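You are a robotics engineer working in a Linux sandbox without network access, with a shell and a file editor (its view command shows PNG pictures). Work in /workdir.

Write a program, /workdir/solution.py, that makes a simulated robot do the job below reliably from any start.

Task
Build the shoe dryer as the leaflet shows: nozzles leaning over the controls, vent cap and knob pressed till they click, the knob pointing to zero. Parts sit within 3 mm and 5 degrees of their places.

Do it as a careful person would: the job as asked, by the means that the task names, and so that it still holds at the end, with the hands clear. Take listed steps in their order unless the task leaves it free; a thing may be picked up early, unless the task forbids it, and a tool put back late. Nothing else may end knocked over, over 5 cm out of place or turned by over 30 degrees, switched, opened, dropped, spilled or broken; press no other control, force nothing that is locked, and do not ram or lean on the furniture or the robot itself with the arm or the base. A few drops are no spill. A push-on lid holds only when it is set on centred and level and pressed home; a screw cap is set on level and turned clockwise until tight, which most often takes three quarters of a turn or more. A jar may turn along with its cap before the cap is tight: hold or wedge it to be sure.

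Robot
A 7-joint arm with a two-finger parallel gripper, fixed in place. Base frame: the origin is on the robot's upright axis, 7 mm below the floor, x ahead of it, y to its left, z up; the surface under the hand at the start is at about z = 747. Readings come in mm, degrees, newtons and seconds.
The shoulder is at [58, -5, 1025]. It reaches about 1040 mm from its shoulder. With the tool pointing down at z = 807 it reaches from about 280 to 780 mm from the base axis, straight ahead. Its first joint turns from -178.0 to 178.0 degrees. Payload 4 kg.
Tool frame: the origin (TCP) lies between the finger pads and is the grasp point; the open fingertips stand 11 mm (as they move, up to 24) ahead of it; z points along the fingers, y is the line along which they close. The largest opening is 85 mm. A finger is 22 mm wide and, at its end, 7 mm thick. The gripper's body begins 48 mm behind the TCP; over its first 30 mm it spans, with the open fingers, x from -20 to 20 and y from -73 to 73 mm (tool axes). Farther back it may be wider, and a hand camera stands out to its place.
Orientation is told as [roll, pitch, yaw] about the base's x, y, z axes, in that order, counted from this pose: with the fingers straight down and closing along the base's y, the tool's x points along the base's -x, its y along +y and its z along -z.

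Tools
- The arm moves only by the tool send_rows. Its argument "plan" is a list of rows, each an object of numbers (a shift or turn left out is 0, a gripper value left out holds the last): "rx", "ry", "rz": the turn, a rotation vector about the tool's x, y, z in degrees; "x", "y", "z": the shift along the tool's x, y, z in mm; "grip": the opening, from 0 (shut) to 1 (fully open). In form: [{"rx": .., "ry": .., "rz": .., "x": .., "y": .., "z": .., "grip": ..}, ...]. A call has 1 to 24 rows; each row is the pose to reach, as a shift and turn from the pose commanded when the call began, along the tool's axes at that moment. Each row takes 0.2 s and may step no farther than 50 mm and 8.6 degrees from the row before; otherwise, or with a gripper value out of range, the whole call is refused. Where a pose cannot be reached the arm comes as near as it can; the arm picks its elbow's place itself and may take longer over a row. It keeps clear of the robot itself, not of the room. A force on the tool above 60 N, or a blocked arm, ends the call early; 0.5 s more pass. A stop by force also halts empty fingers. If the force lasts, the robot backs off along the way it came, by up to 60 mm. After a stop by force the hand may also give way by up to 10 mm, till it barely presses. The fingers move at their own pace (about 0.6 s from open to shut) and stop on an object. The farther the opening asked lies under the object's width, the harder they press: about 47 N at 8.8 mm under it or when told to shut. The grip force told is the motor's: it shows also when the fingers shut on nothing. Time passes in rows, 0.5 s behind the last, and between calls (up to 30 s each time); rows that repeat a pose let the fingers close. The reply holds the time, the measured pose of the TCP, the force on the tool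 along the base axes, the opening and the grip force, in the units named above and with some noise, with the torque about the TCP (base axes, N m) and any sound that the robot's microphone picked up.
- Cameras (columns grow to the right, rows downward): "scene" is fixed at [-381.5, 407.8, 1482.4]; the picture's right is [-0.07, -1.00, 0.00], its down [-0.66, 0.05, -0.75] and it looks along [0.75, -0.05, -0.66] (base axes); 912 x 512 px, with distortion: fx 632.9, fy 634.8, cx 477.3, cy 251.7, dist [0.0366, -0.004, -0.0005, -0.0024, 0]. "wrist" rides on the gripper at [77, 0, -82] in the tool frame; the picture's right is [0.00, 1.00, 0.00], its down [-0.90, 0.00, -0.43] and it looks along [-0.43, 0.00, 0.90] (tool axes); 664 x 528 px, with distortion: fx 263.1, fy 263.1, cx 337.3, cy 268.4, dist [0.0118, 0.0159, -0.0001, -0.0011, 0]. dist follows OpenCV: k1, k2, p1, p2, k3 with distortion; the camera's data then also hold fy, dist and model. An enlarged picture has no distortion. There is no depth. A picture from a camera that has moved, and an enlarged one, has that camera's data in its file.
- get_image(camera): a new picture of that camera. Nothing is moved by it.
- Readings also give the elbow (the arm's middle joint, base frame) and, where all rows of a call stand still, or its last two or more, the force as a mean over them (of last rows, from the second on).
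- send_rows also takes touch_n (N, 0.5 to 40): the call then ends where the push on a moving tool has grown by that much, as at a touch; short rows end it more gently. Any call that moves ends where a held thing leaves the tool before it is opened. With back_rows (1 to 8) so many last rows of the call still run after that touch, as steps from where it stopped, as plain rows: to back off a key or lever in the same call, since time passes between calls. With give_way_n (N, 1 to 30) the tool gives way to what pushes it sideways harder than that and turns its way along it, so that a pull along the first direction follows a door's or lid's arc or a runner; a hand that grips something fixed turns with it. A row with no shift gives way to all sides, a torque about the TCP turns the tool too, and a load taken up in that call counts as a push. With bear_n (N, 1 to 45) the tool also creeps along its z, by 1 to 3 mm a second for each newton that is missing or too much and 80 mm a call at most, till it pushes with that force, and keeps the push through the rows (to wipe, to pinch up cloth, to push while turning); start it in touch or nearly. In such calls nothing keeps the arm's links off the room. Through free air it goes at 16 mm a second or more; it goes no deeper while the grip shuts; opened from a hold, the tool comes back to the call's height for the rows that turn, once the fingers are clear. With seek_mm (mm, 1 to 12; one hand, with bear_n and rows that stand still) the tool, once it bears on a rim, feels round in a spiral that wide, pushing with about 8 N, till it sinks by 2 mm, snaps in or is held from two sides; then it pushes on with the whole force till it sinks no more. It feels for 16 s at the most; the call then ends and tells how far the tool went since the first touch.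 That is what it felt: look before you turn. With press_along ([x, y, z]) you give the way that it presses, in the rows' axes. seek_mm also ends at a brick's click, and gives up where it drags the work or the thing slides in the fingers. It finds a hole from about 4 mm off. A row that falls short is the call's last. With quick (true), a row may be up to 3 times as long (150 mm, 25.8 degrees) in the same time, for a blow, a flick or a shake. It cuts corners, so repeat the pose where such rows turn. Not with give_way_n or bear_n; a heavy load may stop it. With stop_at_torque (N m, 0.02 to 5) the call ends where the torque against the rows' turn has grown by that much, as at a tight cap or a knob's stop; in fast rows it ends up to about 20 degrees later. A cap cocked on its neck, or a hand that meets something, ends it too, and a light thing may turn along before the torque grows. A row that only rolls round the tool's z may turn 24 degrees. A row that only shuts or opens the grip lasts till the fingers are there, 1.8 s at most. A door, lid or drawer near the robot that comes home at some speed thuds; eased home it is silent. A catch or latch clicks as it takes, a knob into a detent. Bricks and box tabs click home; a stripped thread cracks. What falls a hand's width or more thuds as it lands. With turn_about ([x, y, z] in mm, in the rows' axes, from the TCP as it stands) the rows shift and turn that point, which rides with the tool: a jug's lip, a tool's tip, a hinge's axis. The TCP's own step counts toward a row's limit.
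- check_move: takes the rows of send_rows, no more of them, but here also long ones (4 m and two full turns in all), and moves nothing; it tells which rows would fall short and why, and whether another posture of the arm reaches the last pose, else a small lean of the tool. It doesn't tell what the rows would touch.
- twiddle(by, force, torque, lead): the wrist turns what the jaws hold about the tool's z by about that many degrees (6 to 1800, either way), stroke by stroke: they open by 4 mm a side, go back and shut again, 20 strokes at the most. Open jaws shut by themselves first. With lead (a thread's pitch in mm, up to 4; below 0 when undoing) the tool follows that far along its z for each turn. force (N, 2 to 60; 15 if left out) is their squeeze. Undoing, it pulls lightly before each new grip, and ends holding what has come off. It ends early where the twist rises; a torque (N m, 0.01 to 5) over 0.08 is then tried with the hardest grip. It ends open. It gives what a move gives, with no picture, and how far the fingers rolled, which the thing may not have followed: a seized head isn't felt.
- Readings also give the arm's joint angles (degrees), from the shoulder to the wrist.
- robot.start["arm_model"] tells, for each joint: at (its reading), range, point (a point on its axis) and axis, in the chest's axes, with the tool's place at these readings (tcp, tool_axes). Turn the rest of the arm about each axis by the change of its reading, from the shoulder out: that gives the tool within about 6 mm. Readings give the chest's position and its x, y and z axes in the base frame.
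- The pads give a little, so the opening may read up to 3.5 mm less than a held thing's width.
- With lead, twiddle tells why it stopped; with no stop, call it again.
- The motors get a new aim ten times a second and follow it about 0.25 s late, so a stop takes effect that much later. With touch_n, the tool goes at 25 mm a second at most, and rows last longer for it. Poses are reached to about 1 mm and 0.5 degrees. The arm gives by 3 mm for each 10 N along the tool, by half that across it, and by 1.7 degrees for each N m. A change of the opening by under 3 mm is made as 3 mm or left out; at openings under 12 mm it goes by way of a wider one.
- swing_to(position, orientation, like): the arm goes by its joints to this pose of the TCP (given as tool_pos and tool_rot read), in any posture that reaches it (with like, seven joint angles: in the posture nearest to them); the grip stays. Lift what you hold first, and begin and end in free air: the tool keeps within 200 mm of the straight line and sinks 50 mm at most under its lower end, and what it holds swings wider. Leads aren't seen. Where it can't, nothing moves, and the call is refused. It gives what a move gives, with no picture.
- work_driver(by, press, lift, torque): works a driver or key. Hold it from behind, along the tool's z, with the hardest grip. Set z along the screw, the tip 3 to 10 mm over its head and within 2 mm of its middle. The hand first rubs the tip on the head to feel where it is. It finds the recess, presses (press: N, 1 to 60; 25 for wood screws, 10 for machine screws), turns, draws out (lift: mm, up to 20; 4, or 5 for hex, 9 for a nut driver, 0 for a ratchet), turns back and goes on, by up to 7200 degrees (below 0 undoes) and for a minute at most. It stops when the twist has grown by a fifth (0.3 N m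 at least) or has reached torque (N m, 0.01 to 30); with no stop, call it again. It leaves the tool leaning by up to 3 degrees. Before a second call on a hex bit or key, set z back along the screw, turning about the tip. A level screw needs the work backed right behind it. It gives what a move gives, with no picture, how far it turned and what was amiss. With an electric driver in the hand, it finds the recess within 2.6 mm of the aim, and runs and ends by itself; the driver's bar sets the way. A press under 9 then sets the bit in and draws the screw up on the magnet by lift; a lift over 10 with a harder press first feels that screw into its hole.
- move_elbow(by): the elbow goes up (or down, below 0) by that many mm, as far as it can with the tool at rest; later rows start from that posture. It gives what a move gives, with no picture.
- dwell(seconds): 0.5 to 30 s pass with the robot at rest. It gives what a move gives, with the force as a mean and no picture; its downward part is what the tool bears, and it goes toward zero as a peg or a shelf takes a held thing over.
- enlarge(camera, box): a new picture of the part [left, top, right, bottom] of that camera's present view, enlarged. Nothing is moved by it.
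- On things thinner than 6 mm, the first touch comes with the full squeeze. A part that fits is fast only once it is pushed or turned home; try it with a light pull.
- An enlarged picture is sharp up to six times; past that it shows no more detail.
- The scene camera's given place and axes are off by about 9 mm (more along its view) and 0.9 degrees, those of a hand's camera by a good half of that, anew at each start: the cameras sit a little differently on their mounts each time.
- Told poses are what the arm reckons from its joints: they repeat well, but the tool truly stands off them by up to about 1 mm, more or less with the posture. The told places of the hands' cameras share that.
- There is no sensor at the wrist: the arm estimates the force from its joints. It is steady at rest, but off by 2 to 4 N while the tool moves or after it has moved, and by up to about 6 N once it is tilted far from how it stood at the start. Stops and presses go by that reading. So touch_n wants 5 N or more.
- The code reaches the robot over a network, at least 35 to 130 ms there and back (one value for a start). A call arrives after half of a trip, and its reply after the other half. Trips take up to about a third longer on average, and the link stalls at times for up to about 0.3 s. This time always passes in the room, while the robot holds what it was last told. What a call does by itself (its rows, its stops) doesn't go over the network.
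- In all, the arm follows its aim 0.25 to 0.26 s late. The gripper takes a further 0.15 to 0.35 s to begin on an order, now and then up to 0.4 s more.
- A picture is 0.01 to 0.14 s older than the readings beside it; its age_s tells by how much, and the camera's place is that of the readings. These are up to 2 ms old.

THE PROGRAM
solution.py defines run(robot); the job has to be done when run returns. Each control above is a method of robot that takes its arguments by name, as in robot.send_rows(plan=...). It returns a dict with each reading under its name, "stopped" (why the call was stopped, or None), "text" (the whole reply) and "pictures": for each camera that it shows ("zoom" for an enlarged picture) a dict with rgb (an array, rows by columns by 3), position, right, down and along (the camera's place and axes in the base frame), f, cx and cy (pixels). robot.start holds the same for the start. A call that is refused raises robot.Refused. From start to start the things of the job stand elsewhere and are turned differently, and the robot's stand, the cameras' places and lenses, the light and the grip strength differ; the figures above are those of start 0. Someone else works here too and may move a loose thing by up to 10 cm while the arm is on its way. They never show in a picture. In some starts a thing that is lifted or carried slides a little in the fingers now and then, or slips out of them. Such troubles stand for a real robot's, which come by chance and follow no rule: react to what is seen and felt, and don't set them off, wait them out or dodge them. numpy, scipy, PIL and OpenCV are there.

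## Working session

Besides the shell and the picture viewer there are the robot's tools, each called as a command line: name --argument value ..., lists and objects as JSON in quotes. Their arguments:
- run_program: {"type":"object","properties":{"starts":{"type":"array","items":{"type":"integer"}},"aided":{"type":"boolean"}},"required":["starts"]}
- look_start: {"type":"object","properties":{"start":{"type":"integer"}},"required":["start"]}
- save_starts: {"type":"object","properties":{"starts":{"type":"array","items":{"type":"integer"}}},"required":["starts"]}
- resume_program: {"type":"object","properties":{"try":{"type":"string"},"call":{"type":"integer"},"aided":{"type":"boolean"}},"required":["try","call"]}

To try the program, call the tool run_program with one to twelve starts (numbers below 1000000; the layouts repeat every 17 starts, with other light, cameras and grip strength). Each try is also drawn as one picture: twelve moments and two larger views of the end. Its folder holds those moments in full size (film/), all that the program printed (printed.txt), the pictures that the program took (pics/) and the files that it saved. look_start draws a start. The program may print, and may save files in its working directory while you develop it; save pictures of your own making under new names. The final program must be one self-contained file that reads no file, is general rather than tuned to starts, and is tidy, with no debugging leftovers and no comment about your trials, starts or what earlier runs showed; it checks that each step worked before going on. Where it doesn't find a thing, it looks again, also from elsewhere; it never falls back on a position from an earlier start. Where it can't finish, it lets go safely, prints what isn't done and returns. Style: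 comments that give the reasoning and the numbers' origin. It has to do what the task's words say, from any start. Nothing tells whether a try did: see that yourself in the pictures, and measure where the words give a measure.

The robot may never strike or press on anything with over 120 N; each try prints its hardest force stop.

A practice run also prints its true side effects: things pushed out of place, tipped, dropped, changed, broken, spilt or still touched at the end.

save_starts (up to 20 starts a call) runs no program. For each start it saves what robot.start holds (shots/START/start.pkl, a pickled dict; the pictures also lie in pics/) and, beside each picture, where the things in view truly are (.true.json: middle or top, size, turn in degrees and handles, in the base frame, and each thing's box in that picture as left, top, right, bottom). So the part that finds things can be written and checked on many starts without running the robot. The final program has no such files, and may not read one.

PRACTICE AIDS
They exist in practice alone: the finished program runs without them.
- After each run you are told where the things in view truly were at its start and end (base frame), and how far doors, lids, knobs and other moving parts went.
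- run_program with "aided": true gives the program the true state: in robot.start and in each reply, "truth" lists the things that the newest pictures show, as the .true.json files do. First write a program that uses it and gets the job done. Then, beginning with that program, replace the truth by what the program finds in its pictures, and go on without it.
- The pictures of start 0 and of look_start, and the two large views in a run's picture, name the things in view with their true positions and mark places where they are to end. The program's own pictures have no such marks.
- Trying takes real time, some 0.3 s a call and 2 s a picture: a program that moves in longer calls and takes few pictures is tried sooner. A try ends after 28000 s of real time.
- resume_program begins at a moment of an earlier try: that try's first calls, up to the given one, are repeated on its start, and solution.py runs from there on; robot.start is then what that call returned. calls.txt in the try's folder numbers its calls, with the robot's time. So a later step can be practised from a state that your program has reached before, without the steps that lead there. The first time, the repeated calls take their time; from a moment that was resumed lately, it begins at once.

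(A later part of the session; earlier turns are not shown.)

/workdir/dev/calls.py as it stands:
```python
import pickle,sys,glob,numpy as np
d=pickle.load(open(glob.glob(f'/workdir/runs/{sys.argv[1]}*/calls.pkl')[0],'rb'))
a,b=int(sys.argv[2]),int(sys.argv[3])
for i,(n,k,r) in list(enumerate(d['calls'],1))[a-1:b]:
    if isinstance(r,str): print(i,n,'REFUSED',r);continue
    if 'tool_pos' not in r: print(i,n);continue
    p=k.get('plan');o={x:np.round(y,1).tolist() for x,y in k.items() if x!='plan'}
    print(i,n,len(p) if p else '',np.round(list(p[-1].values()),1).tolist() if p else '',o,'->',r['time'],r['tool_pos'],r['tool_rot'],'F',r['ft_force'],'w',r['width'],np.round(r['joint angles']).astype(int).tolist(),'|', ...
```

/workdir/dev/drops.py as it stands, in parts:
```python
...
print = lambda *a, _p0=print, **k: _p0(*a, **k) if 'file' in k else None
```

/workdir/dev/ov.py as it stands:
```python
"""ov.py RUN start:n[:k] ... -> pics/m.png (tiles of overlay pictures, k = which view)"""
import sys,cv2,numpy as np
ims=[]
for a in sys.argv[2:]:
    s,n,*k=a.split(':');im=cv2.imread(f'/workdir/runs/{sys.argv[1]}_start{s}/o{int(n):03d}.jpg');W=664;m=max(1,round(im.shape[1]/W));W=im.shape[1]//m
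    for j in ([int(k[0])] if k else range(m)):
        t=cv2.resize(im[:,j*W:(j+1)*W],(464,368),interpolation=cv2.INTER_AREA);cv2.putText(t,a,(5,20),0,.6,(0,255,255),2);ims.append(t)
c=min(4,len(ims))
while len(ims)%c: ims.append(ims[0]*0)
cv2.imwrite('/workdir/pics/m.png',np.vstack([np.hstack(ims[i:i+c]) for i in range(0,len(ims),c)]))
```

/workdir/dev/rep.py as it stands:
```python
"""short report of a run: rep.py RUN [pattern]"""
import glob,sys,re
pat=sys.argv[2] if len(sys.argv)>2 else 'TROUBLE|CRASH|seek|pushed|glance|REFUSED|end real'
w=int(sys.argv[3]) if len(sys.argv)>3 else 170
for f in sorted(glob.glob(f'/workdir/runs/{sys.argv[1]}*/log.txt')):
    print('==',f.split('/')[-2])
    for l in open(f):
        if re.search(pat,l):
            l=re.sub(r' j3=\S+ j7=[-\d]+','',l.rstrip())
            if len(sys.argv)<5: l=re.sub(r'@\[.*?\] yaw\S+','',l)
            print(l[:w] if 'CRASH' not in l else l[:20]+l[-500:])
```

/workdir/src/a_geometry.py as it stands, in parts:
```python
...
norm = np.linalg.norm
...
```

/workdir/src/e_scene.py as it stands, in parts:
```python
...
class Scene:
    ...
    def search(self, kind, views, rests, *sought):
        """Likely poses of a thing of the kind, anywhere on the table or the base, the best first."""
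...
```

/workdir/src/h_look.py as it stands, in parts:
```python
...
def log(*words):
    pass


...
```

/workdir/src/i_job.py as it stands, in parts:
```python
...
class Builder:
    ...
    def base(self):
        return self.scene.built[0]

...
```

```bash
cd /workdir && python dev/calls.py 013_start36 298 304 | cut -c1-230; python dev/rep.py 013_start36 '^\[(29|30|31). ' 170; python dev/rep.py 013_start39 '^\[(31|32|33). |^\[(45|46|47). ' 170;  python dev/rep.py 013_start37 '^\[43. ' 150; python dev/rep.py 013_start40 '^\[(10|11). ' 170;python dev/rep.py 013_start41 'glance' 170
```

```text
298 send_rows 7 [0.1, -0.0, -67.6, 0.0, 0.0, -0.0] {} -> 588.9 [568.3, 168.9, 861.6] [0.1, -45.0, -119.9] F [-0.5, -0.8, 0.4] w 55.6 [31, 74, 3, 27, 21, 118, 35] |   
299 send_rows 9 [-93.8, -86.4, -82.8, 13.5, 43.6, 32.5, 1.0] {} -> 590.3 [567.9, 168.6, 882.8] [0.7, -44.7, -120.3] F [0.0, -0.7, 0.5] w 85.2 [35, 73, 26, 27, 4, 118, 42] |   
300 swing_to   {'position': [567.9, 168.6, 882.8], 'orientation': [0.7, -44.7, -120.3], 'like': [35.3, 72.7, 25.6, 27.3, 3.9, 117.6, 41.5]} -> 591.1 [567.9, 168.5, 882.5] [0.7, -44.7, -120.3] F [0.0, -0.7, 0.5] w 85.2 [35, 73, 26,
301 send_rows 5 [-28.1, 0.3, -28.4, 0.0, 0.0, -0.0] {} -> 592.0 [567.6, 168.5, 893.7] [1.1, -44.3, -120.2] F [0.3, -1.4, 1.2] w 85.2 [36, 71, 26, 28, 4, 117, 42] |   
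302 swing_to   {'position': [567.6, 168.5, 893.7], 'orientation': [1.1, -44.3, -120.2], 'like': [35.6, 71.3, 25.7, 28.4, 4.4, 117.4, 42.0]} -> 592.9 [567.5, 168.6, 893.3] [1.1, -44.3, -120.2] F [0.4, -1.4, 1.2] w 85.2 [36, 71, 26,
303 send_rows 9 [-106.3, -97.9, -28.2, 2.5, 44.2, 4.1, 1.0] {} -> 593.7 [568.1, 169.5, 907.1] [1.5, -43.7, -120.0] F [-0.1, -1.1, 0.3] w 85.2 [36, 70, 26, 29, 5, 117, 43] |   
304 swing_to   {'position': [568.1, 169.5, 907.1], 'orientation': [1.5, -43.7, -120.0], 'like': [35.9, 69.9, 25.7, 28.8, 4.8, 117.4, 42.6]} -> 594.5 [568.2, 169.3, 907.1] [1.5, -43.7, -120.0] F [0.0, -1.2, 0.3] w 85.2 [36, 70, 26,
== 013_start36
[291 570s]#62 pregrasp air duct tilt90.3 ERR[0.1, -0.2, 0.3] -0.1 t90 0.99 [-0.01, 0.45, -0.26]
[293 576s] gripped 43.60 43.50 46.90
[300 591s] TROUBLE the arm fell short
[304 594s] TROUBLE the arm fell short
[310 602s]#63 recognise air duct tilt0.2 ERR[0.4, -0.7, -0.1] -0.3 t0 0.90 0.77 False
[311 602s] plan air duct tilt0.0 ERR[0.3, -0.7, 0.0] -0.4 t0 43.50 True [495.0, 14.0, 812.0, 47.0, 0.0, -0.0] [589.0, 43.0, 877.0, -1.0, 0.0, -0.0] [0.0, 0.0, 45.0]
[313 606s]#64 pregrasp air duct tilt0.0 ERR[0.3, -0.6, 0.1] -0.3 t0 0.96 [0.01, 0.1, 0.07]
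[315 612s] gripped 43.60 43.50 46.80
[319 618s] base dryer base tilt0.1 ERR[0.9, 0.2, 1.9] -0.4 t0 0.90 [-0.38, 0.55, 0.56]
[319 618s]#65 in hand air duct tilt0.2 ERR[0.2, 0.2, 0.6] -0.4 t0 0.95 [-0.12, -0.47, -0.4] [-0.0, 0.0, 0.0]
== 013_start39
[315 630s]#65 recognise duct bridge tilt8.9 ERR[-1.0, 0.5, -0.8] -0.6 t0 0.73 0.79 False
[317 630s] plan duct bridge tilt8.9 ERR[-1.0, 0.5, 3.6] -0.6 t0 44 True [500.0, 54.0, 771.0, 6.0, 1.0, -9.0] [606.0, 29.0, 909.0, 84.0, 0.0, -0.0] [-0.0, 0.0, 3.0]
[319 636s]#66 pregrasp duct bridge tilt8.9 ERR[-0.0, -0.4, 3.6] -0.6 t0 0.61 [0.94, -0.84, -0.05]
[321 639s] gripped 32.30 44 0.00
[322 640s] TROUBLE the fingers did not close on the duct bridge
[327 648s]#67 recognise duct bridge tilt0.2 ERR[0.4, -1.0, -0.6] -0.4 t0 0.89 0.81 False
[329 648s] plan duct bridge tilt0.0 ERR[0.4, -1.1, 0.3] -0.4 t0 44 True [501.0, 52.0, 767.0, 6.0, -0.0, -0.0] [606.0, 29.0, 908.0, 84.0, 0.0, -0.0] [-0.0, 0.0, 2.0]
[331 654s]#68 pregrasp duct bridge tilt0.0 ERR[-0.4, -0.9, -0.1] -0.4 t0 0.99 [-0.78, 0.13, -0.31]
[333 657s] gripped 44.00 44 45.10
[335 660s] TROUBLE the duct bridge slipped out of the fingers
[451 928s]#86 spot dryer base tilt0.0 ERR[2.0, -0.0, 0.7] 0.4 t0 0.62 0.41
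[451 928s] TROUBLE the base had to be found anew
[457 942s] base dryer base tilt0.0 ERR[0.8, 0.4, 1.3] 0.1 t0 0.54 [-1.12, 0.42, 0.55]
[465 957s]#87 spot dryer base tilt0.0 ERR[1.7, -0.1, 1.2] 0.3 t0 0.62 0.42
[465 957s] TROUBLE the base had to be found anew
[471 970s] base dryer base tilt0.0 ERR[1.1, -0.5, 1.2] -0.2 t0 0.75 [-0.64, -0.41, 0.02]
[471 970s]#88 recognise nozzle tilt167.5 ERR[58.8, -174.2, -107.8] -0.3 t0 0.18 -0.06 True
[472 970s]#89 candidate nozzle tilt95.7 ERR[1.0, -1.0, 2.5] -154.0 t89 0.67
[476 978s]#90 recognise nozzle tilt88.5 ERR[-0.1, -0.7, 0.6] 3.1 t89 0.73 0.76 True
[477 978s] plan nozzle tilt88.5 ERR[-0.1, -0.7, 1.3] 3.1 t89 33.50 False [756.0, -3.0, 777.0, -14.0, 16.0, -5.0] [580.0, -7.0, 781.0, 67.0, 4.0, 9.0] [-11.59, 0.0, 15.86]
[479 998s]#91 pregrasp nozzle tilt88.5 ERR[0.3, -0.3, 1.1] 3.3 t89 0.99 [0.46, 0.37, -0.21]
== 013_start37
[433 869s]#87 spot dryer base tilt0.0 ERR[-0.5, 1.3, -0.4] 0.2 t0 0.61 0.70
[433 869s] TROUBLE the base had to be found anew
[438 878s] base dryer base tilt0.0 ERR[0.8, -0.2, 0.1] 0.4 t0 0.72 [1.27, -1.56, 0.46]
[438 878s]#88 recognise duct bridge tilt178.9 ERR[0.3, -0.3, -1.3] -0.2 t0 0.80 0.64 False
[438 878s] check duct bridge tilt180.0 ERR[0.5, -0.4, -1.4] -0.4 t0 [0.04, -0.84, -0.2] [-0.0, -0.0, 0.18]
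== 013_start40
[102 183s]#22 recognise vent cap tilt5.1 ERR[1.1, 1.2, -3.1] -11.3 t0 0.83 0.69 True
[102 183s]#23 top vent cap tilt5.1 ERR[1.1, 1.2, -3.1] -11.3 t0 [0.32, 0.06]
[103 183s] plan vent cap tilt0.0 ERR[1.0, 1.3, -1.0] -9.4 t0 44 True [626.0, 4.0, 759.0, -66.0, -0.0, 0.0] [532.0, 12.0, 811.0, -66.0, 0.0, -0.0] [3.0, -5.2, 2.5]
[105 190s]#24 pregrasp vent cap tilt0.0 ERR[1.1, 0.6, -1.0] -9.4 t0 0.98 [0.1, -0.65, -0.03]
[107 193s] gripped 44.10 44 48.70
[111 198s] base dryer base tilt0.0 ERR[1.8, 0.1, -0.2] 0.2 t0 0.89 [0.21, -0.07, 0.35]
[111 198s]#25 in hand vent cap tilt0.2 ERR[0.9, 0.2, -1.7] -9.8 t0 0.94 [-0.48, -0.93, 0.11] [-0.0, -0.0, -0.0]
[111 198s] TROUBLE the vent cap has shifted too far in the fingers
== 013_start41
[93 170s]#22 glance: gone nozzle tilt0.0 ERR[-14.2, -88.5, 0.1] 5.4 t0 -0.03 0.73
```

```bash
cd /workdir && ls runs/013_start34 | grep -v '^o[0-9]'; ls runs/013_start34/film | head -20; python - <<'EOF'
import glob,re,numpy as np,collections
S=collections.defaultdict(list)
for f in glob.glob('runs/01[23]*/log.txt'):
    L=open(f).readlines()
    for i,l in enumerate(L):
        m=re.search(r'\] base dryer base.* t\d+ (\S+)',l)
        if m: S['base/'+('hand' if 'in hand' in L[i+1] else 'pair')].append(float(m[1]))
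        m=re.search(r' (recognise|pregrasp|in hand) (.*?)@.*ERR(\[.*?\]) \S+ t\d+ (\S+) (\S+)',l)
        if m:
            ok=np.linalg.norm(eval(m[3]))<5
            S[m[1]+('' if ok else ' BAD')].append(float(m[4]))
            if m[1]=='recognise': S['alike'+('' if ok else ' BAD')].append(float(m[5]))
            if m[1]=='recognise' and not ok and float(m[4])>.55 and float(m[5])>.22: print(f[5:16],re.sub(r'@\[.*?\] yaw\S+','',l).strip()[:130])
        m=re.search(r' top (.*?)@.*tilt(\S+) .* t(\d+) (\[.*\])',l)
        if m:
            a=eval(m[4])
            for x in a:
                if x!=.06: S['top '+m[1]+(' hi' if x>.06 else ' lo')].append(x)
for k,v in sorted(S.items()): print(k,len(v),np.percentile(v,[0,1,5,50,95,100]).round(2))
EOF
```

```text
calls.pkl
calls.txt
film
film.png
log.txt
pics
printed.txt
solution.py
00_0s.png
01_33s.png
02_83s.png
03_111s.png
04_143s.png
05_180s.png
06_262s.png
07_329s.png
08_414s.png
09_515s.png
10_727s.png
11_825s.png
013_start38 [87 160s j3=1 j7=-31]#20 recognise vent cap tilt88.5 ERR[22.7, 19.1, -34.8] 7.8 t0 0.57 0.33 True
013_start43 [150 263s j3=-1 j7=-2]#35 recognise drip collar tilt179.6 ERR[-64.7, 53.2, -0.9] 53.7 t0 0.94 0.69 True
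013_start43 [154 274s j3=-2 j7=-10]#36 recognise drip collar tilt179.7 ERR[-64.5, 52.3, -0.9] 53.8 t0 0.94 0.80 True
012_start27 [281 588s j3=13 j7=-11]#58 recognise duct bridge tilt162.1 ERR[5.5, 8.0, 4.0] -0.1 t162 0.71 0.69 True
013_start36 [364 741s j3=33 j7=-36]#72 recognise duct bridge tilt0.9 ERR[153.8, -270.1, -69.8] 77.5 t111 0.91 0.86 False
012_start28 [223 404s j3=-22 j7=3]#50 recognise duct bridge tilt5.7 ERR[-2.3, -0.4, -4.9] 0.0 t4 0.67 0.79 False
012_start18 [104 191s j3=-21 j7=35]#25 recognise timer knob tilt84.7 ERR[4.7, 1.3, -3.3] 162.0 t0 0.84 0.39 False
013_start48 [295 581s j3=8 j7=-3]#61 recognise duct bridge tilt0.5 ERR[-10.0, -4.9, 0.7] -0.0 t0 0.65 0.62 True
alike 740 [0.29 0.32 0.42 0.68 0.83 0.86]
alike BAD 22 [-0.06 -0.06 -0.06  0.43  0.8   0.86]
base/hand 273 [0.62 0.72 0.76 0.9  0.96 0.99]
base/pair 344 [0.46 0.49 0.65 0.92 0.99 1.  ]
in hand 271 [0.83 0.85 0.9  0.97 1.   1.  ]
in hand BAD 2 [0.26 0.26 0.27 0.32 0.36 0.37]
pregrasp 383 [0.48 0.66 0.86 0.98 1.   1.  ]
pregrasp BAD 11 [0.   0.   0.   0.09 0.97 1.  ]
recognise 740 [0.34 0.64 0.74 0.92 0.99 1.  ]
recognise BAD 22 [0.   0.04 0.18 0.48 0.94 0.94]
top air filter hi 4 [0.07 0.07 0.07 0.08 0.09 0.09]
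top air filter lo 4 [0.   0.   0.   0.   0.01 0.01]
top timer knob hi 87 [0.11 0.18 0.19 0.25 0.28 0.3 ]
top vent cap hi 82 [0.29 0.29 0.3  0.36 0.44 0.49]
```

```bash
cd /workdir && python dev/ov.py 012 18:25 28:50 && cp pics/m.png pics/a.png && python dev/ov.py 013 38:20:0 43:36:0 48:61 && python -c "
import cv2,numpy as np
cv2.imwrite('pics/m.png',np.vstack([cv2.imread('pics/a.png'),cv2.imread('pics/m.png')]))"; python dev/rep.py 012_start18 '^\[(9.|10.|11.) ' 150; python dev/rep.py 013_start43 '^\[(15.|16.) ' 130; python dev/rep.py 013_start48 '^\[(29.|30.|31.) ' 130
```

```text
== 012_start18
[92 172s] base dryer base tilt0.1 ERR[0.8, -0.9, 0.6] -0.0 t0 0.99 [-0.05, -0.13, 0.07]
[92 172s]#20 recognise vent cap tilt0.7 ERR[-0.1, -0.9, -1.5] -3.0 t0 0.98 0.55 False
[92 172s]#21 top vent cap tilt0.7 ERR[-0.1, -0.9, -1.5] -3.0 t0 [0.39, 0.06]
[92 172s] check vent cap tilt0.0 ERR[-0.1, -0.9, -1.5] -3.0 t0 [-0.09, -0.08, -0.16] [0.05, -0.02, -2.99]
[96 179s]#22 recognise timer knob tilt2.1 ERR[-0.0, 0.1, -0.7] -164.1 t0 0.78 0.70 False
[96 179s]#23 top timer knob tilt2.1 ERR[-0.0, 0.1, -0.7] -164.1 t0 [0.2, 0.06]
[97 179s] plan timer knob tilt0.0 ERR[0.0, 0.2, 0.2] -0.2 t0 30 True [617.0, 42.0, 770.0, 79.0, 3.0, 15.0] [737.0, 19.0, 821.0, -47.0, 10.0, -11.0] [0
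[99 184s]#24 pregrasp timer knob tilt0.0 ERR[4.4, 58.4, 0.2] -11.3 t0 0.28 [-0.56, -0.73, 0.01]
[99 184s] TROUBLE the timer knob is no longer where it was
[104 191s]#25 recognise timer knob tilt84.7 ERR[4.7, 1.3, -3.3] 162.0 t0 0.84 0.39 False
[108 198s]#26 recognise timer knob tilt0.7 ERR[0.4, -0.2, -1.6] 172.8 t0 0.76 0.74 False
[108 198s]#27 top timer knob tilt0.7 ERR[0.4, -0.2, -1.6] 172.8 t0 [0.24, 0.06]
[109 198s] plan timer knob tilt0.0 ERR[0.4, -0.2, 0.2] -0.3 t0 30 True [562.0, 36.0, 770.0, 6.0, -15.0, -2.0] [737.0, 19.0, 821.0, -137.0, 11.0, 10.0]
[111 202s]#28 pregrasp timer knob tilt0.0 ERR[0.4, -0.6, -0.2] -0.3 t0 1.00 [-0.0, -0.37, -0.33]
[113 206s] gripped 29.60 30 39.50
[118 214s] base dryer base tilt0.1 ERR[0.4, -0.8, 0.9] -0.0 t0 0.93 [-0.38, 0.1, 0.28]
[118 214s]#29 in hand timer knob tilt0.2 ERR[0.1, 1.0, -1.7] 0.5 t0 1.00 [-0.72, 0.42, 0.78] [-0.17, 0.0, -0.62]
== 013_start43
[150 263s] base dryer base tilt0.1 ERR[-0.4, 0.7, 0.4] -0.5 t0 0.97 [-0.17, 0.07, 0.03]
[150 263s]#35 recognise drip collar tilt179.6 ERR[-64.7, 53.2, -0.9] 53.7 t0 0.94 0.69 True
[154 274s]#36 recognise drip collar tilt179.7 ERR[-64.5, 52.3, -0.9] 53.8 t0 0.94 0.80 True
[155 274s] plan drip collar tilt180.0 ERR[-64.5, 52.3, -0.1] 53.8 t0 58 False [676.0, 70.0, 762.0, 73.0, 13.0, 43.0] [623.0, 71.0,
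[157 285s]#37 pregrasp drip collar tilt180.0 ERR[-64.3, 52.2, -0.2] 53.8 t0 0.93 [0.17, -0.05, -0.11]
[159 289s] gripped 58.00 58 35.70
[168 306s]#38 recognise drip collar tilt90.0 ERR[-0.7, 0.4, 1.3] -0.2 t90 0.94 0.83 False
[169 306s] plan drip collar tilt90.0 ERR[-0.7, 0.4, 1.3] -0.2 t90 58 True [618.0, 68.0, 773.0, 82.0, 5.0, 30.0] [629.0, 54.0, 811.
== 013_start48
[290 573s] TROUBLE the duct bridge DROPPED
[295 581s]#61 recognise duct bridge tilt0.5 ERR[-10.0, -4.9, 0.7] -0.0 t0 0.65 0.62 True
[299 606s]#62 recognise duct bridge tilt0.3 ERR[-0.8, 0.8, 1.2] -0.1 t0 0.88 0.77 True
[301 606s] plan duct bridge tilt0.0 ERR[-0.8, 0.8, 1.5] -0.1 t0 44 True [454.0, 47.0, 756.0, -18.0, -0.0, 0.0] [641.0, 50.0, 897.0
[303 630s]#63 pregrasp duct bridge tilt0.0 ERR[-0.3, 0.6, 1.2] -0.1 t0 0.99 [0.53, -0.14, -0.28]
[305 634s] gripped 43.90 44 42.80
[309 640s] base dryer base tilt0.0 ERR[-1.0, 0.9, 2.7] -0.1 t0 0.92 [0.16, 0.17, -0.33]
[309 640s]#64 in hand duct bridge tilt0.1 ERR[-1.4, 1.2, 0.4] 0.2 t0 0.85 [-0.62, -0.02, 0.25] [0.0, -0.0, -0.22]
[311 648s] down -0.35 30 [-0.3, 0.5, 0.7] None
[317 658s] base dryer base tilt0.0 ERR[-1.2, 1.0, 2.9] 0.0 t0 0.89 [-0.23, 0.04, 0.19]
[317 658s]#65 recognise duct bridge tilt0.1 ERR[-0.7, 1.4, 1.4] -0.3 t0 0.91 0.63 False
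[317 658s] check duct bridge tilt0.0 ERR[-0.7, 1.4, 1.4] -0.3 t0 [0.41, 0.22, -0.26] [-0.03, -0.02, -0.29]
```

View /workdir/pics/m.png

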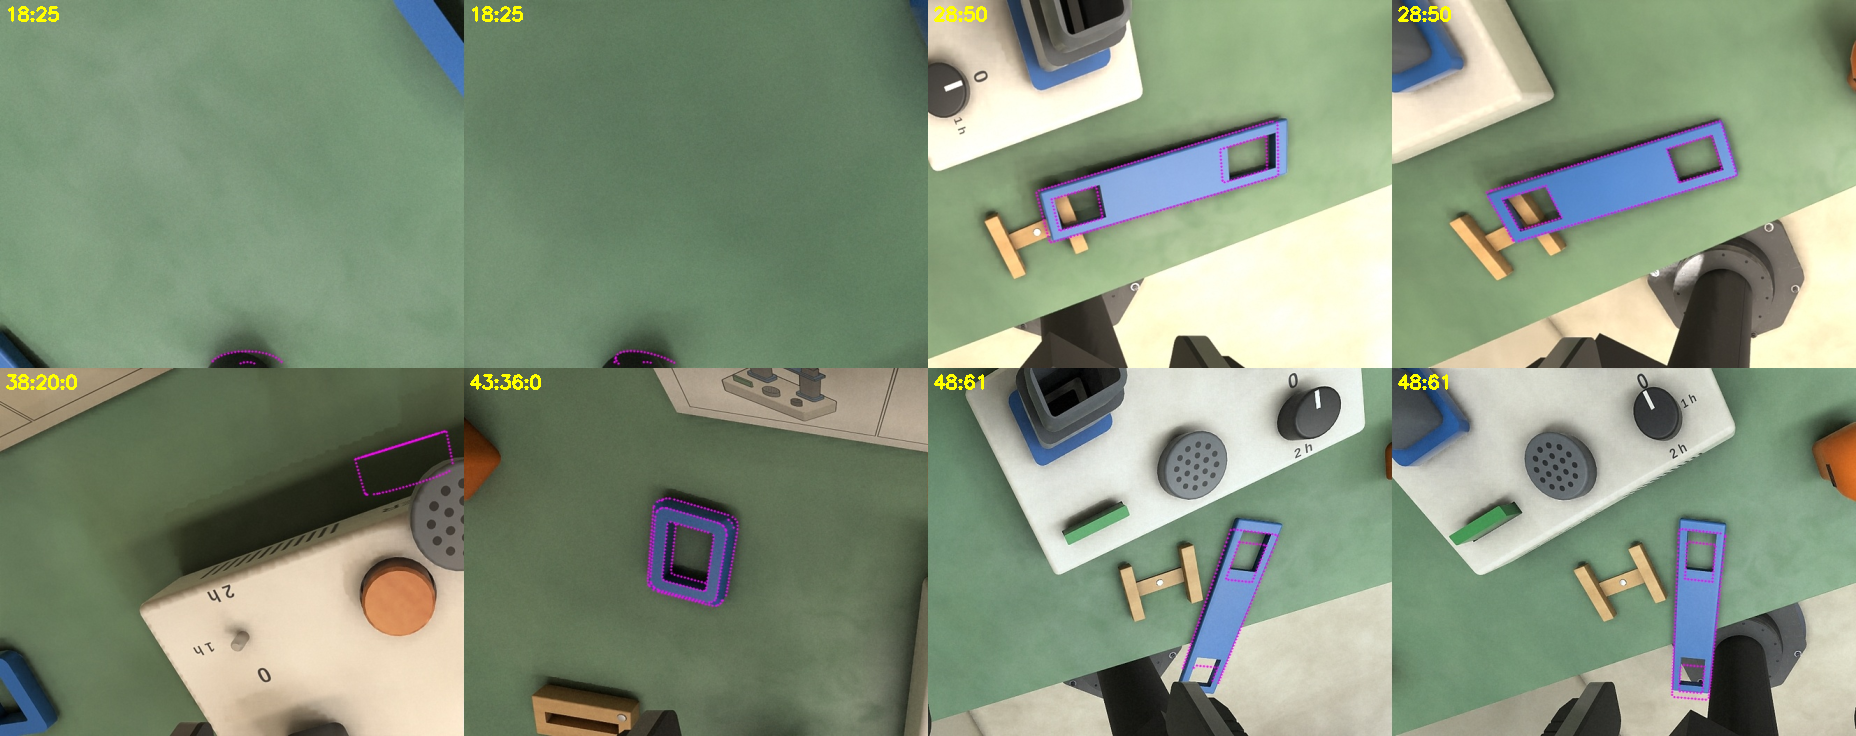

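```bash
cd /workdir && wc -l src/*.py && cat build.sh && cat dev/hook.py && cat dev/ed.py && cat src/a_geometry.py src/b_things.py
```

```text
  204 src/a_geometry.py
  149 src/b_things.py
   80 src/c_hand.py
  250 src/d_sight.py
  135 src/e_scene.py
  235 src/f_arm.py
  179 src/g_plan.py
  323 src/h_look.py
  205 src/i_job.py
 1760 total
#!/bin/bash
cd /workdir; cat src/*.py > solution.py; [ "$1" = final ] || cat dev/hook.py $1 >> solution.py; python -c "import solution" && wc -l solution.py


# ---- development hook (not in the final program) ----
import time as _t, pickle as _p, traceback as _tb
_S = dict(n=0, calls=[], truth=[], t0=_t.time(), robot=None, last=None)
def _fmt(w):
    if isinstance(w, Thing):
        s = f"{w.kind.name}@{np.round(w.middle,1).tolist()} yaw{heading(w.pose[:,0]):.1f} tilt{angle_between(w.pose[:3,2],UP):.1f}"
        tt = [t for t in _S['truth'] if t['name'] == w.kind.name]
        if tt:
            t = min(tt, key=lambda t: norm(t['centre'] - w.middle))
            s += f" ERR{np.round(w.middle-t['centre'],1).tolist()} {wrap((heading(w.pose[:,0])-t['yaw'])*(1 if w.kind is KNOB else w.kind.turns))/(1 if w.kind is KNOB else w.kind.turns):.1f} t{t['tilt']}"
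        return s
    if isinstance(w, np.ndarray): return str(np.round(w.astype(float), 2 if np.abs(w).max() < 20 else 0).tolist())
    if isinstance(w, (float, np.floating)): return f"{w:.2f}"
    return str(w).replace('\n', ' | ')
def log(*words):
    words = list(words); tag = ''
    if isinstance(words[-1], list) and words[-1] and isinstance(words[-1][0], View):
        views = words.pop(); ims = []
        th = [w for w in words if isinstance(w, Thing)]
        if words[0] != 'spot' or th[0].kind in (LEAFLET, BASE):
            for v in views:
                im = v.rgb.copy()
                oth = [t for t in _S['scene'].things if not (t.kind is th[0].kind and norm(t.middle - th[0].middle) < 25)]
                for t in th:
                    for q in v.pixels(edge_points(t, v, [t] + oth)[0]): cv2.circle(im, tuple(int(x) for x in np.round(q * 8)), 8, (255, 0, 255), -1, cv2.LINE_AA, 3)
                ims.append(im)
            _S['n'] += 1; tag = f"#{_S['n']}"
            cv2.imwrite(f"{_S.get('dir','.')}/o{_S['n']:03d}.jpg", np.hstack(ims)[..., ::-1])
    r = _S['last']
    with open(_S.get('dir','.') + '/log.txt', 'a') as f:
        print(f"[{len(_S['calls'])} {r['time']:.0f}s j3={r['joint angles'][2]:.0f} j7={r['joint angles'][6]:.0f}]{tag}", *map(_fmt, words), file=f)
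class _Rec:
    def __init__(s, r): s._r = r; s.start = r.start; s.Refused = r.Refused; _S['last'] = r.start
    def __getattr__(s, name):
        def call(**k):
            try: r = getattr(s._r, name)(**k)
            except s._r.Refused as e:
                _S['calls'].append((name, k, str(e))); log('REFUSED', name, e); raise
            _S['calls'].append((name, k, {**r, 'pictures': {c: {**p, 'rgb': cv2.imencode('.png', np.asarray(p['rgb'], np.uint8))[1]} for c, p in (r.get('pictures') or {}).items()}}))
            if r.get('truth') and r.get('pictures'): _S['truth'] = r['truth']
            if 'tool_pos' in r: _S['last'] = r
            return r
        return call
_run, _init = run, Scene.__init__
def _init2(s): _init(s); _S['scene'] = s
Scene.__init__ = _init2
def run(robot):
    try: _run(_Rec(robot))
    except Exception: log('CRASH', _tb.format_exc()); print(_tb.format_exc()[-300:])
    finally:
        log('end real', _t.time() - _S['t0'], 'cpu', _t.process_time())
        if 'dir' not in _S: _p.dump(dict(start=robot.start, calls=_S['calls']), open('calls.pkl', 'wb'))
def sub(p, a, b, new):
    s=open(p).read(); i=s.index(a); j=s.index(b,i) if b else len(s)
    open(p,'w').write(s[:i]+new+s[j:])
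def rep(p,a,b):
    s=open(p).read(); assert s.count(a)==1,(p,a,s.count(a)); open(p,'w').write(s.replace(a,b))
A,B,C,D,S,F,G,H,I=['/workdir/src/'+n+'.py' for n in 'a_geometry b_things c_hand d_sight e_scene f_arm g_plan h_look i_job'.split()]
import itertools
from contextlib import suppress
from functools import cached_property, lru_cache

import cv2
import numpy as np
from scipy.ndimage import median_filter
from scipy.spatial import ConvexHull, cKDTree
from scipy.spatial.transform import Rotation

# ---------------------------------------------------------------------------
# Poses: 4 x 4 matrices, lengths in mm, angles in degrees
# ---------------------------------------------------------------------------

UP = np.array([0.0, 0.0, 1.0])
inv = np.linalg.inv
norm = np.linalg.norm


def shift(x=0.0, y=0.0, z=0.0):
    pose = np.eye(4)
    pose[:3, 3] = x, y, z
    return pose


def turn(x=0.0, y=0.0, z=0.0):
    """The pose of a rotation vector."""
    pose = np.eye(4)
    pose[:3, :3] = cv2.Rodrigues(np.radians(np.array([x, y, z], float)))[0]
    return pose


def turn_vector(pose):
    return Rotation.from_matrix(pose[:3, :3]).as_rotvec(degrees=True)


def turn_between(a, b):
    return np.degrees(np.arccos(np.clip((np.sum(a[:3, :3] * b[:3, :3]) - 1) / 2, -1, 1)))


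def angle_between(u, v):
    return np.degrees(np.arccos(np.clip(np.dot(u, v) / norm(u) / norm(v), -1, 1)))


def turn_onto(u, v):
    """The smallest turn that takes direction u to direction v."""
    axis = np.cross(u, v)
    if norm(axis) < 1e-9:
        axis = np.cross(u, np.eye(3)[np.argmin(np.abs(u))])
    return turn(*(axis / norm(axis) * angle_between(u, v)))


def apply(pose, points):
    return np.asarray(points, float) @ pose[:3, :3].T + pose[:3, 3]


def about(point, motion):
    """The motion, with its turn made about the point."""
    return shift(*point) @ motion @ shift(*-np.asarray(point))


def wrap(angle):
    return (angle + 180.0) % 360.0 - 180.0


def heading(vector):
    return np.degrees(np.arctan2(vector[1], vector[0]))


def lattice(xs, ys, zs):
    return np.stack(np.meshgrid(xs, ys, zs, indexing="ij"), axis=-1).reshape(-1, 3).astype(float)


# ---------------------------------------------------------------------------
# Shapes: triangle meshes, used both for seeing and for keeping clear
# ---------------------------------------------------------------------------

def oblong(length, width, radius, z, x=0.0, y=0.0, steps=3):
    """A level rectangle with rounded corners, anticlockwise."""
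    points = []
    for k, (sx, sy) in enumerate([(1, 1), (-1, 1), (-1, -1), (1, -1)]):
        for a in np.radians(np.linspace(90 * k, 90 * k + 90, steps + 1)):
            points.append([x + sx * (length / 2 - radius) + radius * np.cos(a),
                           y + sy * (width / 2 - radius) + radius * np.sin(a), z])
    return np.array(points)


def rectangle(length, width, z, x=0.0, y=0.0):
    return oblong(length, width, 0.0, z, x, y, steps=0)


def circle(diameter, z, x=0.0, y=0.0, steps=24):
    a = np.arange(steps) * 2 * np.pi / steps
    return np.c_[x + diameter / 2 * np.cos(a), y + diameter / 2 * np.sin(a), np.full(steps, z)]


def skin(rings, closed):
    n, count = len(rings[0]), len(rings)
    faces = []
    for k in range(count if closed else count - 1):
        low, high = k * n, (k + 1) % count * n
        for i in range(n):
            j = (i + 1) % n
            faces += [(low + i, low + j, high + j), (low + i, high + j, high + i)]
    return np.vstack(rings), faces


def solid(*rings):
    """A body through its cross sections, from the underside up the outside."""
    points, faces = skin(rings, closed=False)
    n = len(rings[0])
    last = len(points) - n
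    for i in range(1, n - 1):
        faces += [(0, i + 1, i), (last, last + i, last + i + 1)]
    return points, faces


def tube(*rings):
    """A body with a through hole: up the outside, then down the inside."""
    return skin(rings, closed=True)


def block(length, width, low, high, x=0.0, y=0.0):
    return solid(rectangle(length, width, low, x, y), rectangle(length, width, high, x, y))


def placed(pose, body):
    return apply(pose, body[0]), body[1]


def fillet(radius):
    """A quarter round from a wall to the top, as pairs of (inset, depth under the top)."""
    return [(radius * (1 - np.cos(a)), radius * (1 - np.sin(a))) for a in np.radians([0, 30, 60, 90])]


def cushion(length, width, low, high, radius):
    """The cross sections of a block with all edges rounded."""
    def ring(inset, z):
        return oblong(length - 2 * inset, width - 2 * inset, radius + 0.1 - inset, z)

    return ([ring(inset, low + depth) for inset, depth in fillet(radius)[::-1]]
            + [ring(inset, high - depth) for inset, depth in fillet(radius)])


def button(diameter, height, radius):
    """A cylinder with its top edge rounded."""
    return solid(circle(diameter, 0),
                 *[circle(diameter - 2 * inset, height - depth) for inset, depth in fillet(radius)])


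class Shape:
    """Bodies, and closed lines (marks) that show on their faces. If pierced, the marks are through holes."""

    def __init__(self, bodies, marks=(), pierced=False):
        self.holes = marks if pierced else ()
        points, faces = np.zeros((0, 3)), []
        for body_points, body_faces in bodies:
            faces += list(np.array(body_faces) + len(points))
            points = np.vstack([points, body_points])
        self.faces = np.array(faces)
        a, b, c = points[self.faces].transpose(1, 0, 2)
        normals = np.cross(b - a, c - a)
        self.normals = normals / np.maximum(norm(normals, axis=1, keepdims=True), 1e-12)
        beside = {}
        for k, face in enumerate(self.faces):
            for i in range(3):
                beside.setdefault(tuple(sorted((face[i], face[i - 1]))), []).append(k)
        edges, sides = list(beside), list(beside.values())
        # Facets of a round wall meet at 30 degrees at most; a sharper fold shows as a line.
        creased = [self.normals[i] @ self.normals[j] < np.cos(np.radians(38)) for i, j in sides]
        for mark in marks:
            edges += [(len(points) + i, len(points) + (i + 1) % len(mark)) for i in range(len(mark))]
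            sides += [(0, 0)] * len(mark)
            creased += [True] * len(mark)
            points = np.vstack([points, mark])
        self.points, self.edges = points, np.array(edges)
        self.sides, self.creased = np.array(sides), np.array(creased)
        self.marked = np.arange(len(edges)) >= len(beside)
        self.low, self.high = points.min(0), points.max(0)
        self.middle = (self.low + self.high) / 2
        self.radius = norm(points - self.middle, axis=1).max()

    @cached_property
    def cloud(self):
        """Points all over the surface, one to a cube of 2 mm, in mixed order."""
        points = []
        for corners in self.points[self.faces]:
            lengths = norm(np.roll(corners, 1, axis=0) - np.roll(corners, -1, axis=0), axis=1)
            apex, b, c = corners[np.argsort(lengths)]
            across = np.linspace(b, c, int(lengths.min() / 2) + 2)
            points.append(np.linspace(apex, across, int(lengths.max() / 2) + 2).reshape(-1, 3))
        points = np.vstack(points)
        for hole in self.holes:
            points = points[((points < hole.min(0)) | (points > hole.max(0)))[:, :2].any(1)]
        first = np.unique(np.round(points / 2) @ [1, 1e3, 1e6], return_index=True)[1]
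        return np.random.default_rng(0).permutation(points[first])

    @cached_property
    def halo(self):
        """Points a little off the surface; farther off for big things, which are sought coarsely."""
        gap = 3 + self.radius / 12
        points = np.random.default_rng(0).uniform(self.low - 2 * gap, self.high + 2 * gap, (6000, 3))
        distance = cKDTree(self.cloud).query(points, distance_upper_bound=1.6 * gap)[0]
        return points[np.isfinite(distance) & (distance > 0.6 * gap)][:400]


# ---------------------------------------------------------------------------
# The kit. Sizes were measured by fitting these shapes to enlarged pictures.
# A thing's origin is the middle of its foot.
# ---------------------------------------------------------------------------

def spigot(foot, top, x=0.0, y=0.0):
    """The cross sections of the chamfered hollow end that the base and the ducts share."""
    sections = [(36, 26, 6, foot), (36, 26, 6, top - 3), (32.5, 22.5, 6, top),
                (29, 19, 2, top), (29, 19, 2, foot)]
    return [oblong(*section, x, y) for section in sections]


class Kind:
    """A sort of thing.

    turns: in how many turns about its upright it is the same; flips: also upside down.
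    sides: which of its directions may point down when it has fallen over.
    pinches: where the pads may take it; skews: by how many degrees they may do so aslant.
    pattern: a line of points on a patterned face, which tells its top from its underside.
    """

    def __init__(self, name, colour, shape, turns=1, flips=False, sides=(),
                 pinches=(), skews=(), pattern=None, clicks=False):
        self.name, self.colour, self.shape, self.turns = name, colour, shape, turns
        self.pinches, self.skews, self.pattern, self.clicks = pinches, skews, pattern, clicks
        self.flip = about(shape.middle, turn(y=180))
        self.symmetries = [turn(z=360 * k / turns) @ side for k in range(turns)
                           for side in [np.eye(4), self.flip][:1 + flips]]
        self.rests = []     # its poses on level ground, the upright one first
        for down in (-UP, *sides):
            pose = turn_onto(down, -UP) @ shift(*-shape.middle)
            self.rests.append(shift(z=-apply(pose, shape.points)[:, 2].min()) @ pose)


class Thing:
    def __init__(self, kind, pose):
        self.kind, self.shape, self.pose = kind, kind.shape, pose
        self.fallen = False     # it may lie any way up

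    @property
    def middle(self):
        return apply(self.pose, self.shape.middle)

    @property
    def points(self):
        return apply(self.pose, self.shape.points)


class Pinch:
    """Two faces, width apart, that lie across the frame's y axis and span xs and zs.
    A makeshift pinch is only for a part that cannot be had otherwise."""

    def __init__(self, frame, width, xs, zs, makeshift=False):
        self.frame, self.width, self.xs, self.zs, self.makeshift = frame, width, xs, zs, makeshift


def across(length, width, radius, heights, makeshift=False):
    return [Pinch(turn(z=90), length, (radius - width / 2, width / 2 - radius), heights, makeshift),
            Pinch(turn(), width, (radius - length / 2, length / 2 - radius), heights, makeshift)]


def end_rails(length, width, heights):
    """Pinches with one finger in a duct's hole."""
    return [Pinch(shift(end * (length - width) / 2) @ turn(z=90), width, (-11, 11), heights, True) for end in (-1, 1)]


def all_round(diameter, heights):
    return [Pinch(turn(z=direction), diameter, (-3, 3), heights) for direction in range(0, 180, 30)]


DECK = 52.0                     # the base's top over the table
SPIGOTS = [(-70, 32), (70, 32)]
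SLOT, WELL, SHAFT = (-78, -46), (0, -40), (80, -44)

BASE = Kind("dryer base", "pale", Shape(
    [solid(*cushion(250, 150, 2.5, DECK, 5)),
     solid(*[circle(d, z, *SHAFT, steps=12) for d, z in [(6, DECK), (6, 62.5), (4, 64)]]),
     *[tube(*spigot(DECK, 88, *at)) for at in SPIGOTS]],
    [rectangle(51.5, 9.5, DECK, *SLOT), circle(37, DECK, *WELL)]))
LEAFLET = Kind("leaflet", "printed", Shape([placed(shift(y=-70) @ turn(x=-28), block(420, 3, 0, 299))]))
HOLDER = Kind("filter holder", "wood", Shape(
    [block(70, 36, 0, 15.5)], [rectangle(52.5, 10, 15.5)]), turns=2)

FILTER = Kind("air filter", "green", Shape(
    [solid(oblong(50, 8, 1, 0), oblong(50, 8, 1, 48))],
    [apply(turn(x=90), rectangle(41, 26, face, y=17)) for face in (-4.1, 4.1)]),
    turns=2, sides=[(0, 1, 0)], pattern=lattice(np.arange(-17, 17, 0.5), [0], [10]),
    pinches=[*across(50, 8, 1, (26, 48)), Pinch(turn(z=90), 50, (-3, 3), (2, 26), True),
             Pinch(shift(z=24) @ turn(x=90), 48, (-24, 24), (-3, 3), True)])
PUCK = Kind("cedar puck", "wood", Shape(
    [solid(circle(31, 0), circle(34, 1.5), circle(34, 20.5), circle(31, 22))]),
    turns=12, flips=True, sides=[(0, 1, 0)], pinches=all_round(34, (1.5, 20.5)))
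CAP = Kind("vent cap", "dark", Shape([button(44, 16.5, 1.3)], [circle(36, 0)]),
           turns=12, sides=[(0, 1, 0), UP], pattern=circle(15, 16.5, steps=96),
           pinches=all_round(44, (0, 15)), clicks=True)
KNOB = Kind("timer knob", "dark", Shape(
    [button(30, 18, 1.5)], [rectangle(2.6, 10.7, 18.7, y=8.25), circle(7.5, 0)]),
    turns=12, sides=[(0, 1, 0), UP], pattern=circle(16, 18.7, steps=96),
    pinches=all_round(30, (0, 16.5)), clicks=True)
COLLAR = Kind("drip collar", "blue", Shape(
    [tube(oblong(52, 42, 6, 0), oblong(58, 48, 6, 4), oblong(58, 48, 6, 14),
          oblong(37.5, 27.5, 2, 14), oblong(37.5, 27.5, 2, 0))]),
    turns=2, sides=[(0, 1, 0), UP], pinches=across(58, 48, 6, (4, 14)) + end_rails(58, 10, (4, 14)))
DUCT = Kind("air duct", "dark", Shape(
    [tube(oblong(43.5, 33.5, 6, 0), oblong(43.5, 33.5, 6, 75), *spigot(75, 105),
          oblong(37.5, 27.5, 2, 0))]),
    turns=2, sides=[(0, 1, 0), (1, 0, 0)], skews=(-15, 15),
    pinches=across(43.5, 33.5, 6, (45, 75)) + across(43.5, 33.5, 6, (10, 40), True))
BRIDGE = Kind("duct bridge", "blue", Shape(
    [solid(*cushion(197.5, 44, 0, 8, 1.5))],
    [rectangle(37.5, 27.5, z, x) for x in (-70, 70) for z in (0, 8)], pierced=True),
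    turns=2, flips=True, skews=(-20, -10, 10, 20),
    pinches=[Pinch(turn(), 44, (-45, 45), (1, 7)), *end_rails(197.5, 10, (1, 7)),
             *[Pinch(turn(), 44, xs, (1, 7), True) for xs in [(-85, -35), (35, 85)]]])
NOZZLE = Kind("nozzle", "orange", Shape(
    [solid(*[oblong(length, width, radius, z, y=y) for length, width, radius, z, y in [
        (43.5, 33.5, 6, 0, 0), (43.5, 33.5, 6, 25.5, 0), (46, 42, 11, 36.5, -3),
        (46, 48, 15.5, 50, -9), (38, 40, 15.5, 64, -17), (22, 22, 10.9, 72, -24)]])],
    [oblong(37.5, 27.5, 2, 0)]),
    sides=[(0, -0.95, -0.3), (0, 0.78, 0.63), (1, 0, 0.1), (-1, 0, 0.1)], skews=(-15, 15),
    pinches=[Pinch(turn(z=90), 46, (-15, 3), (36.5, 50)), Pinch(turn(), 33.5, (-15, 15), (0, 25.5)),
             Pinch(turn(z=90), 43.5, (-10, 10), (0, 25.5), True),
             Pinch(shift(0, -7.5, 46.3) @ turn(x=37), 39.5, (-7, 7), (-7, 7), True)])


class Seat:
    """A part's place on the base. At the height mouth its foot first meets what takes it."""

    def __init__(self, kind, at, height, mouth):
        self.kind, self.pose, self.depth = kind, shift(*at, height), mouth - height

    def poses(self, base):
        # The knob's body is round, but its pointer has to stand at the 0, along the base's y.
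        ways = [np.eye(4)] if self.kind is KNOB else self.kind.symmetries
        return [base.pose @ self.pose @ way for way in ways]

    def distance(self, base, part):
        return norm((base.pose @ self.pose)[:3, 3] - part.middle)


# The leaflet's steps, in its order. Unturned, a nozzle leans over the controls.
SEATS = [Seat(FILTER, SLOT, 22, DECK), Seat(PUCK, WELL, 40, DECK),
         Seat(CAP, WELL, DECK, 62), Seat(KNOB, SHAFT, DECK, 64),
         *[Seat(COLLAR, at, DECK, 88) for at in SPIGOTS],
         *[Seat(DUCT, at, 66, 88) for at in SPIGOTS],
         Seat(BRIDGE, (0, 32), 141, 171),
         *[Seat(NOZZLE, at, 149, 171) for at in SPIGOTS]]
```

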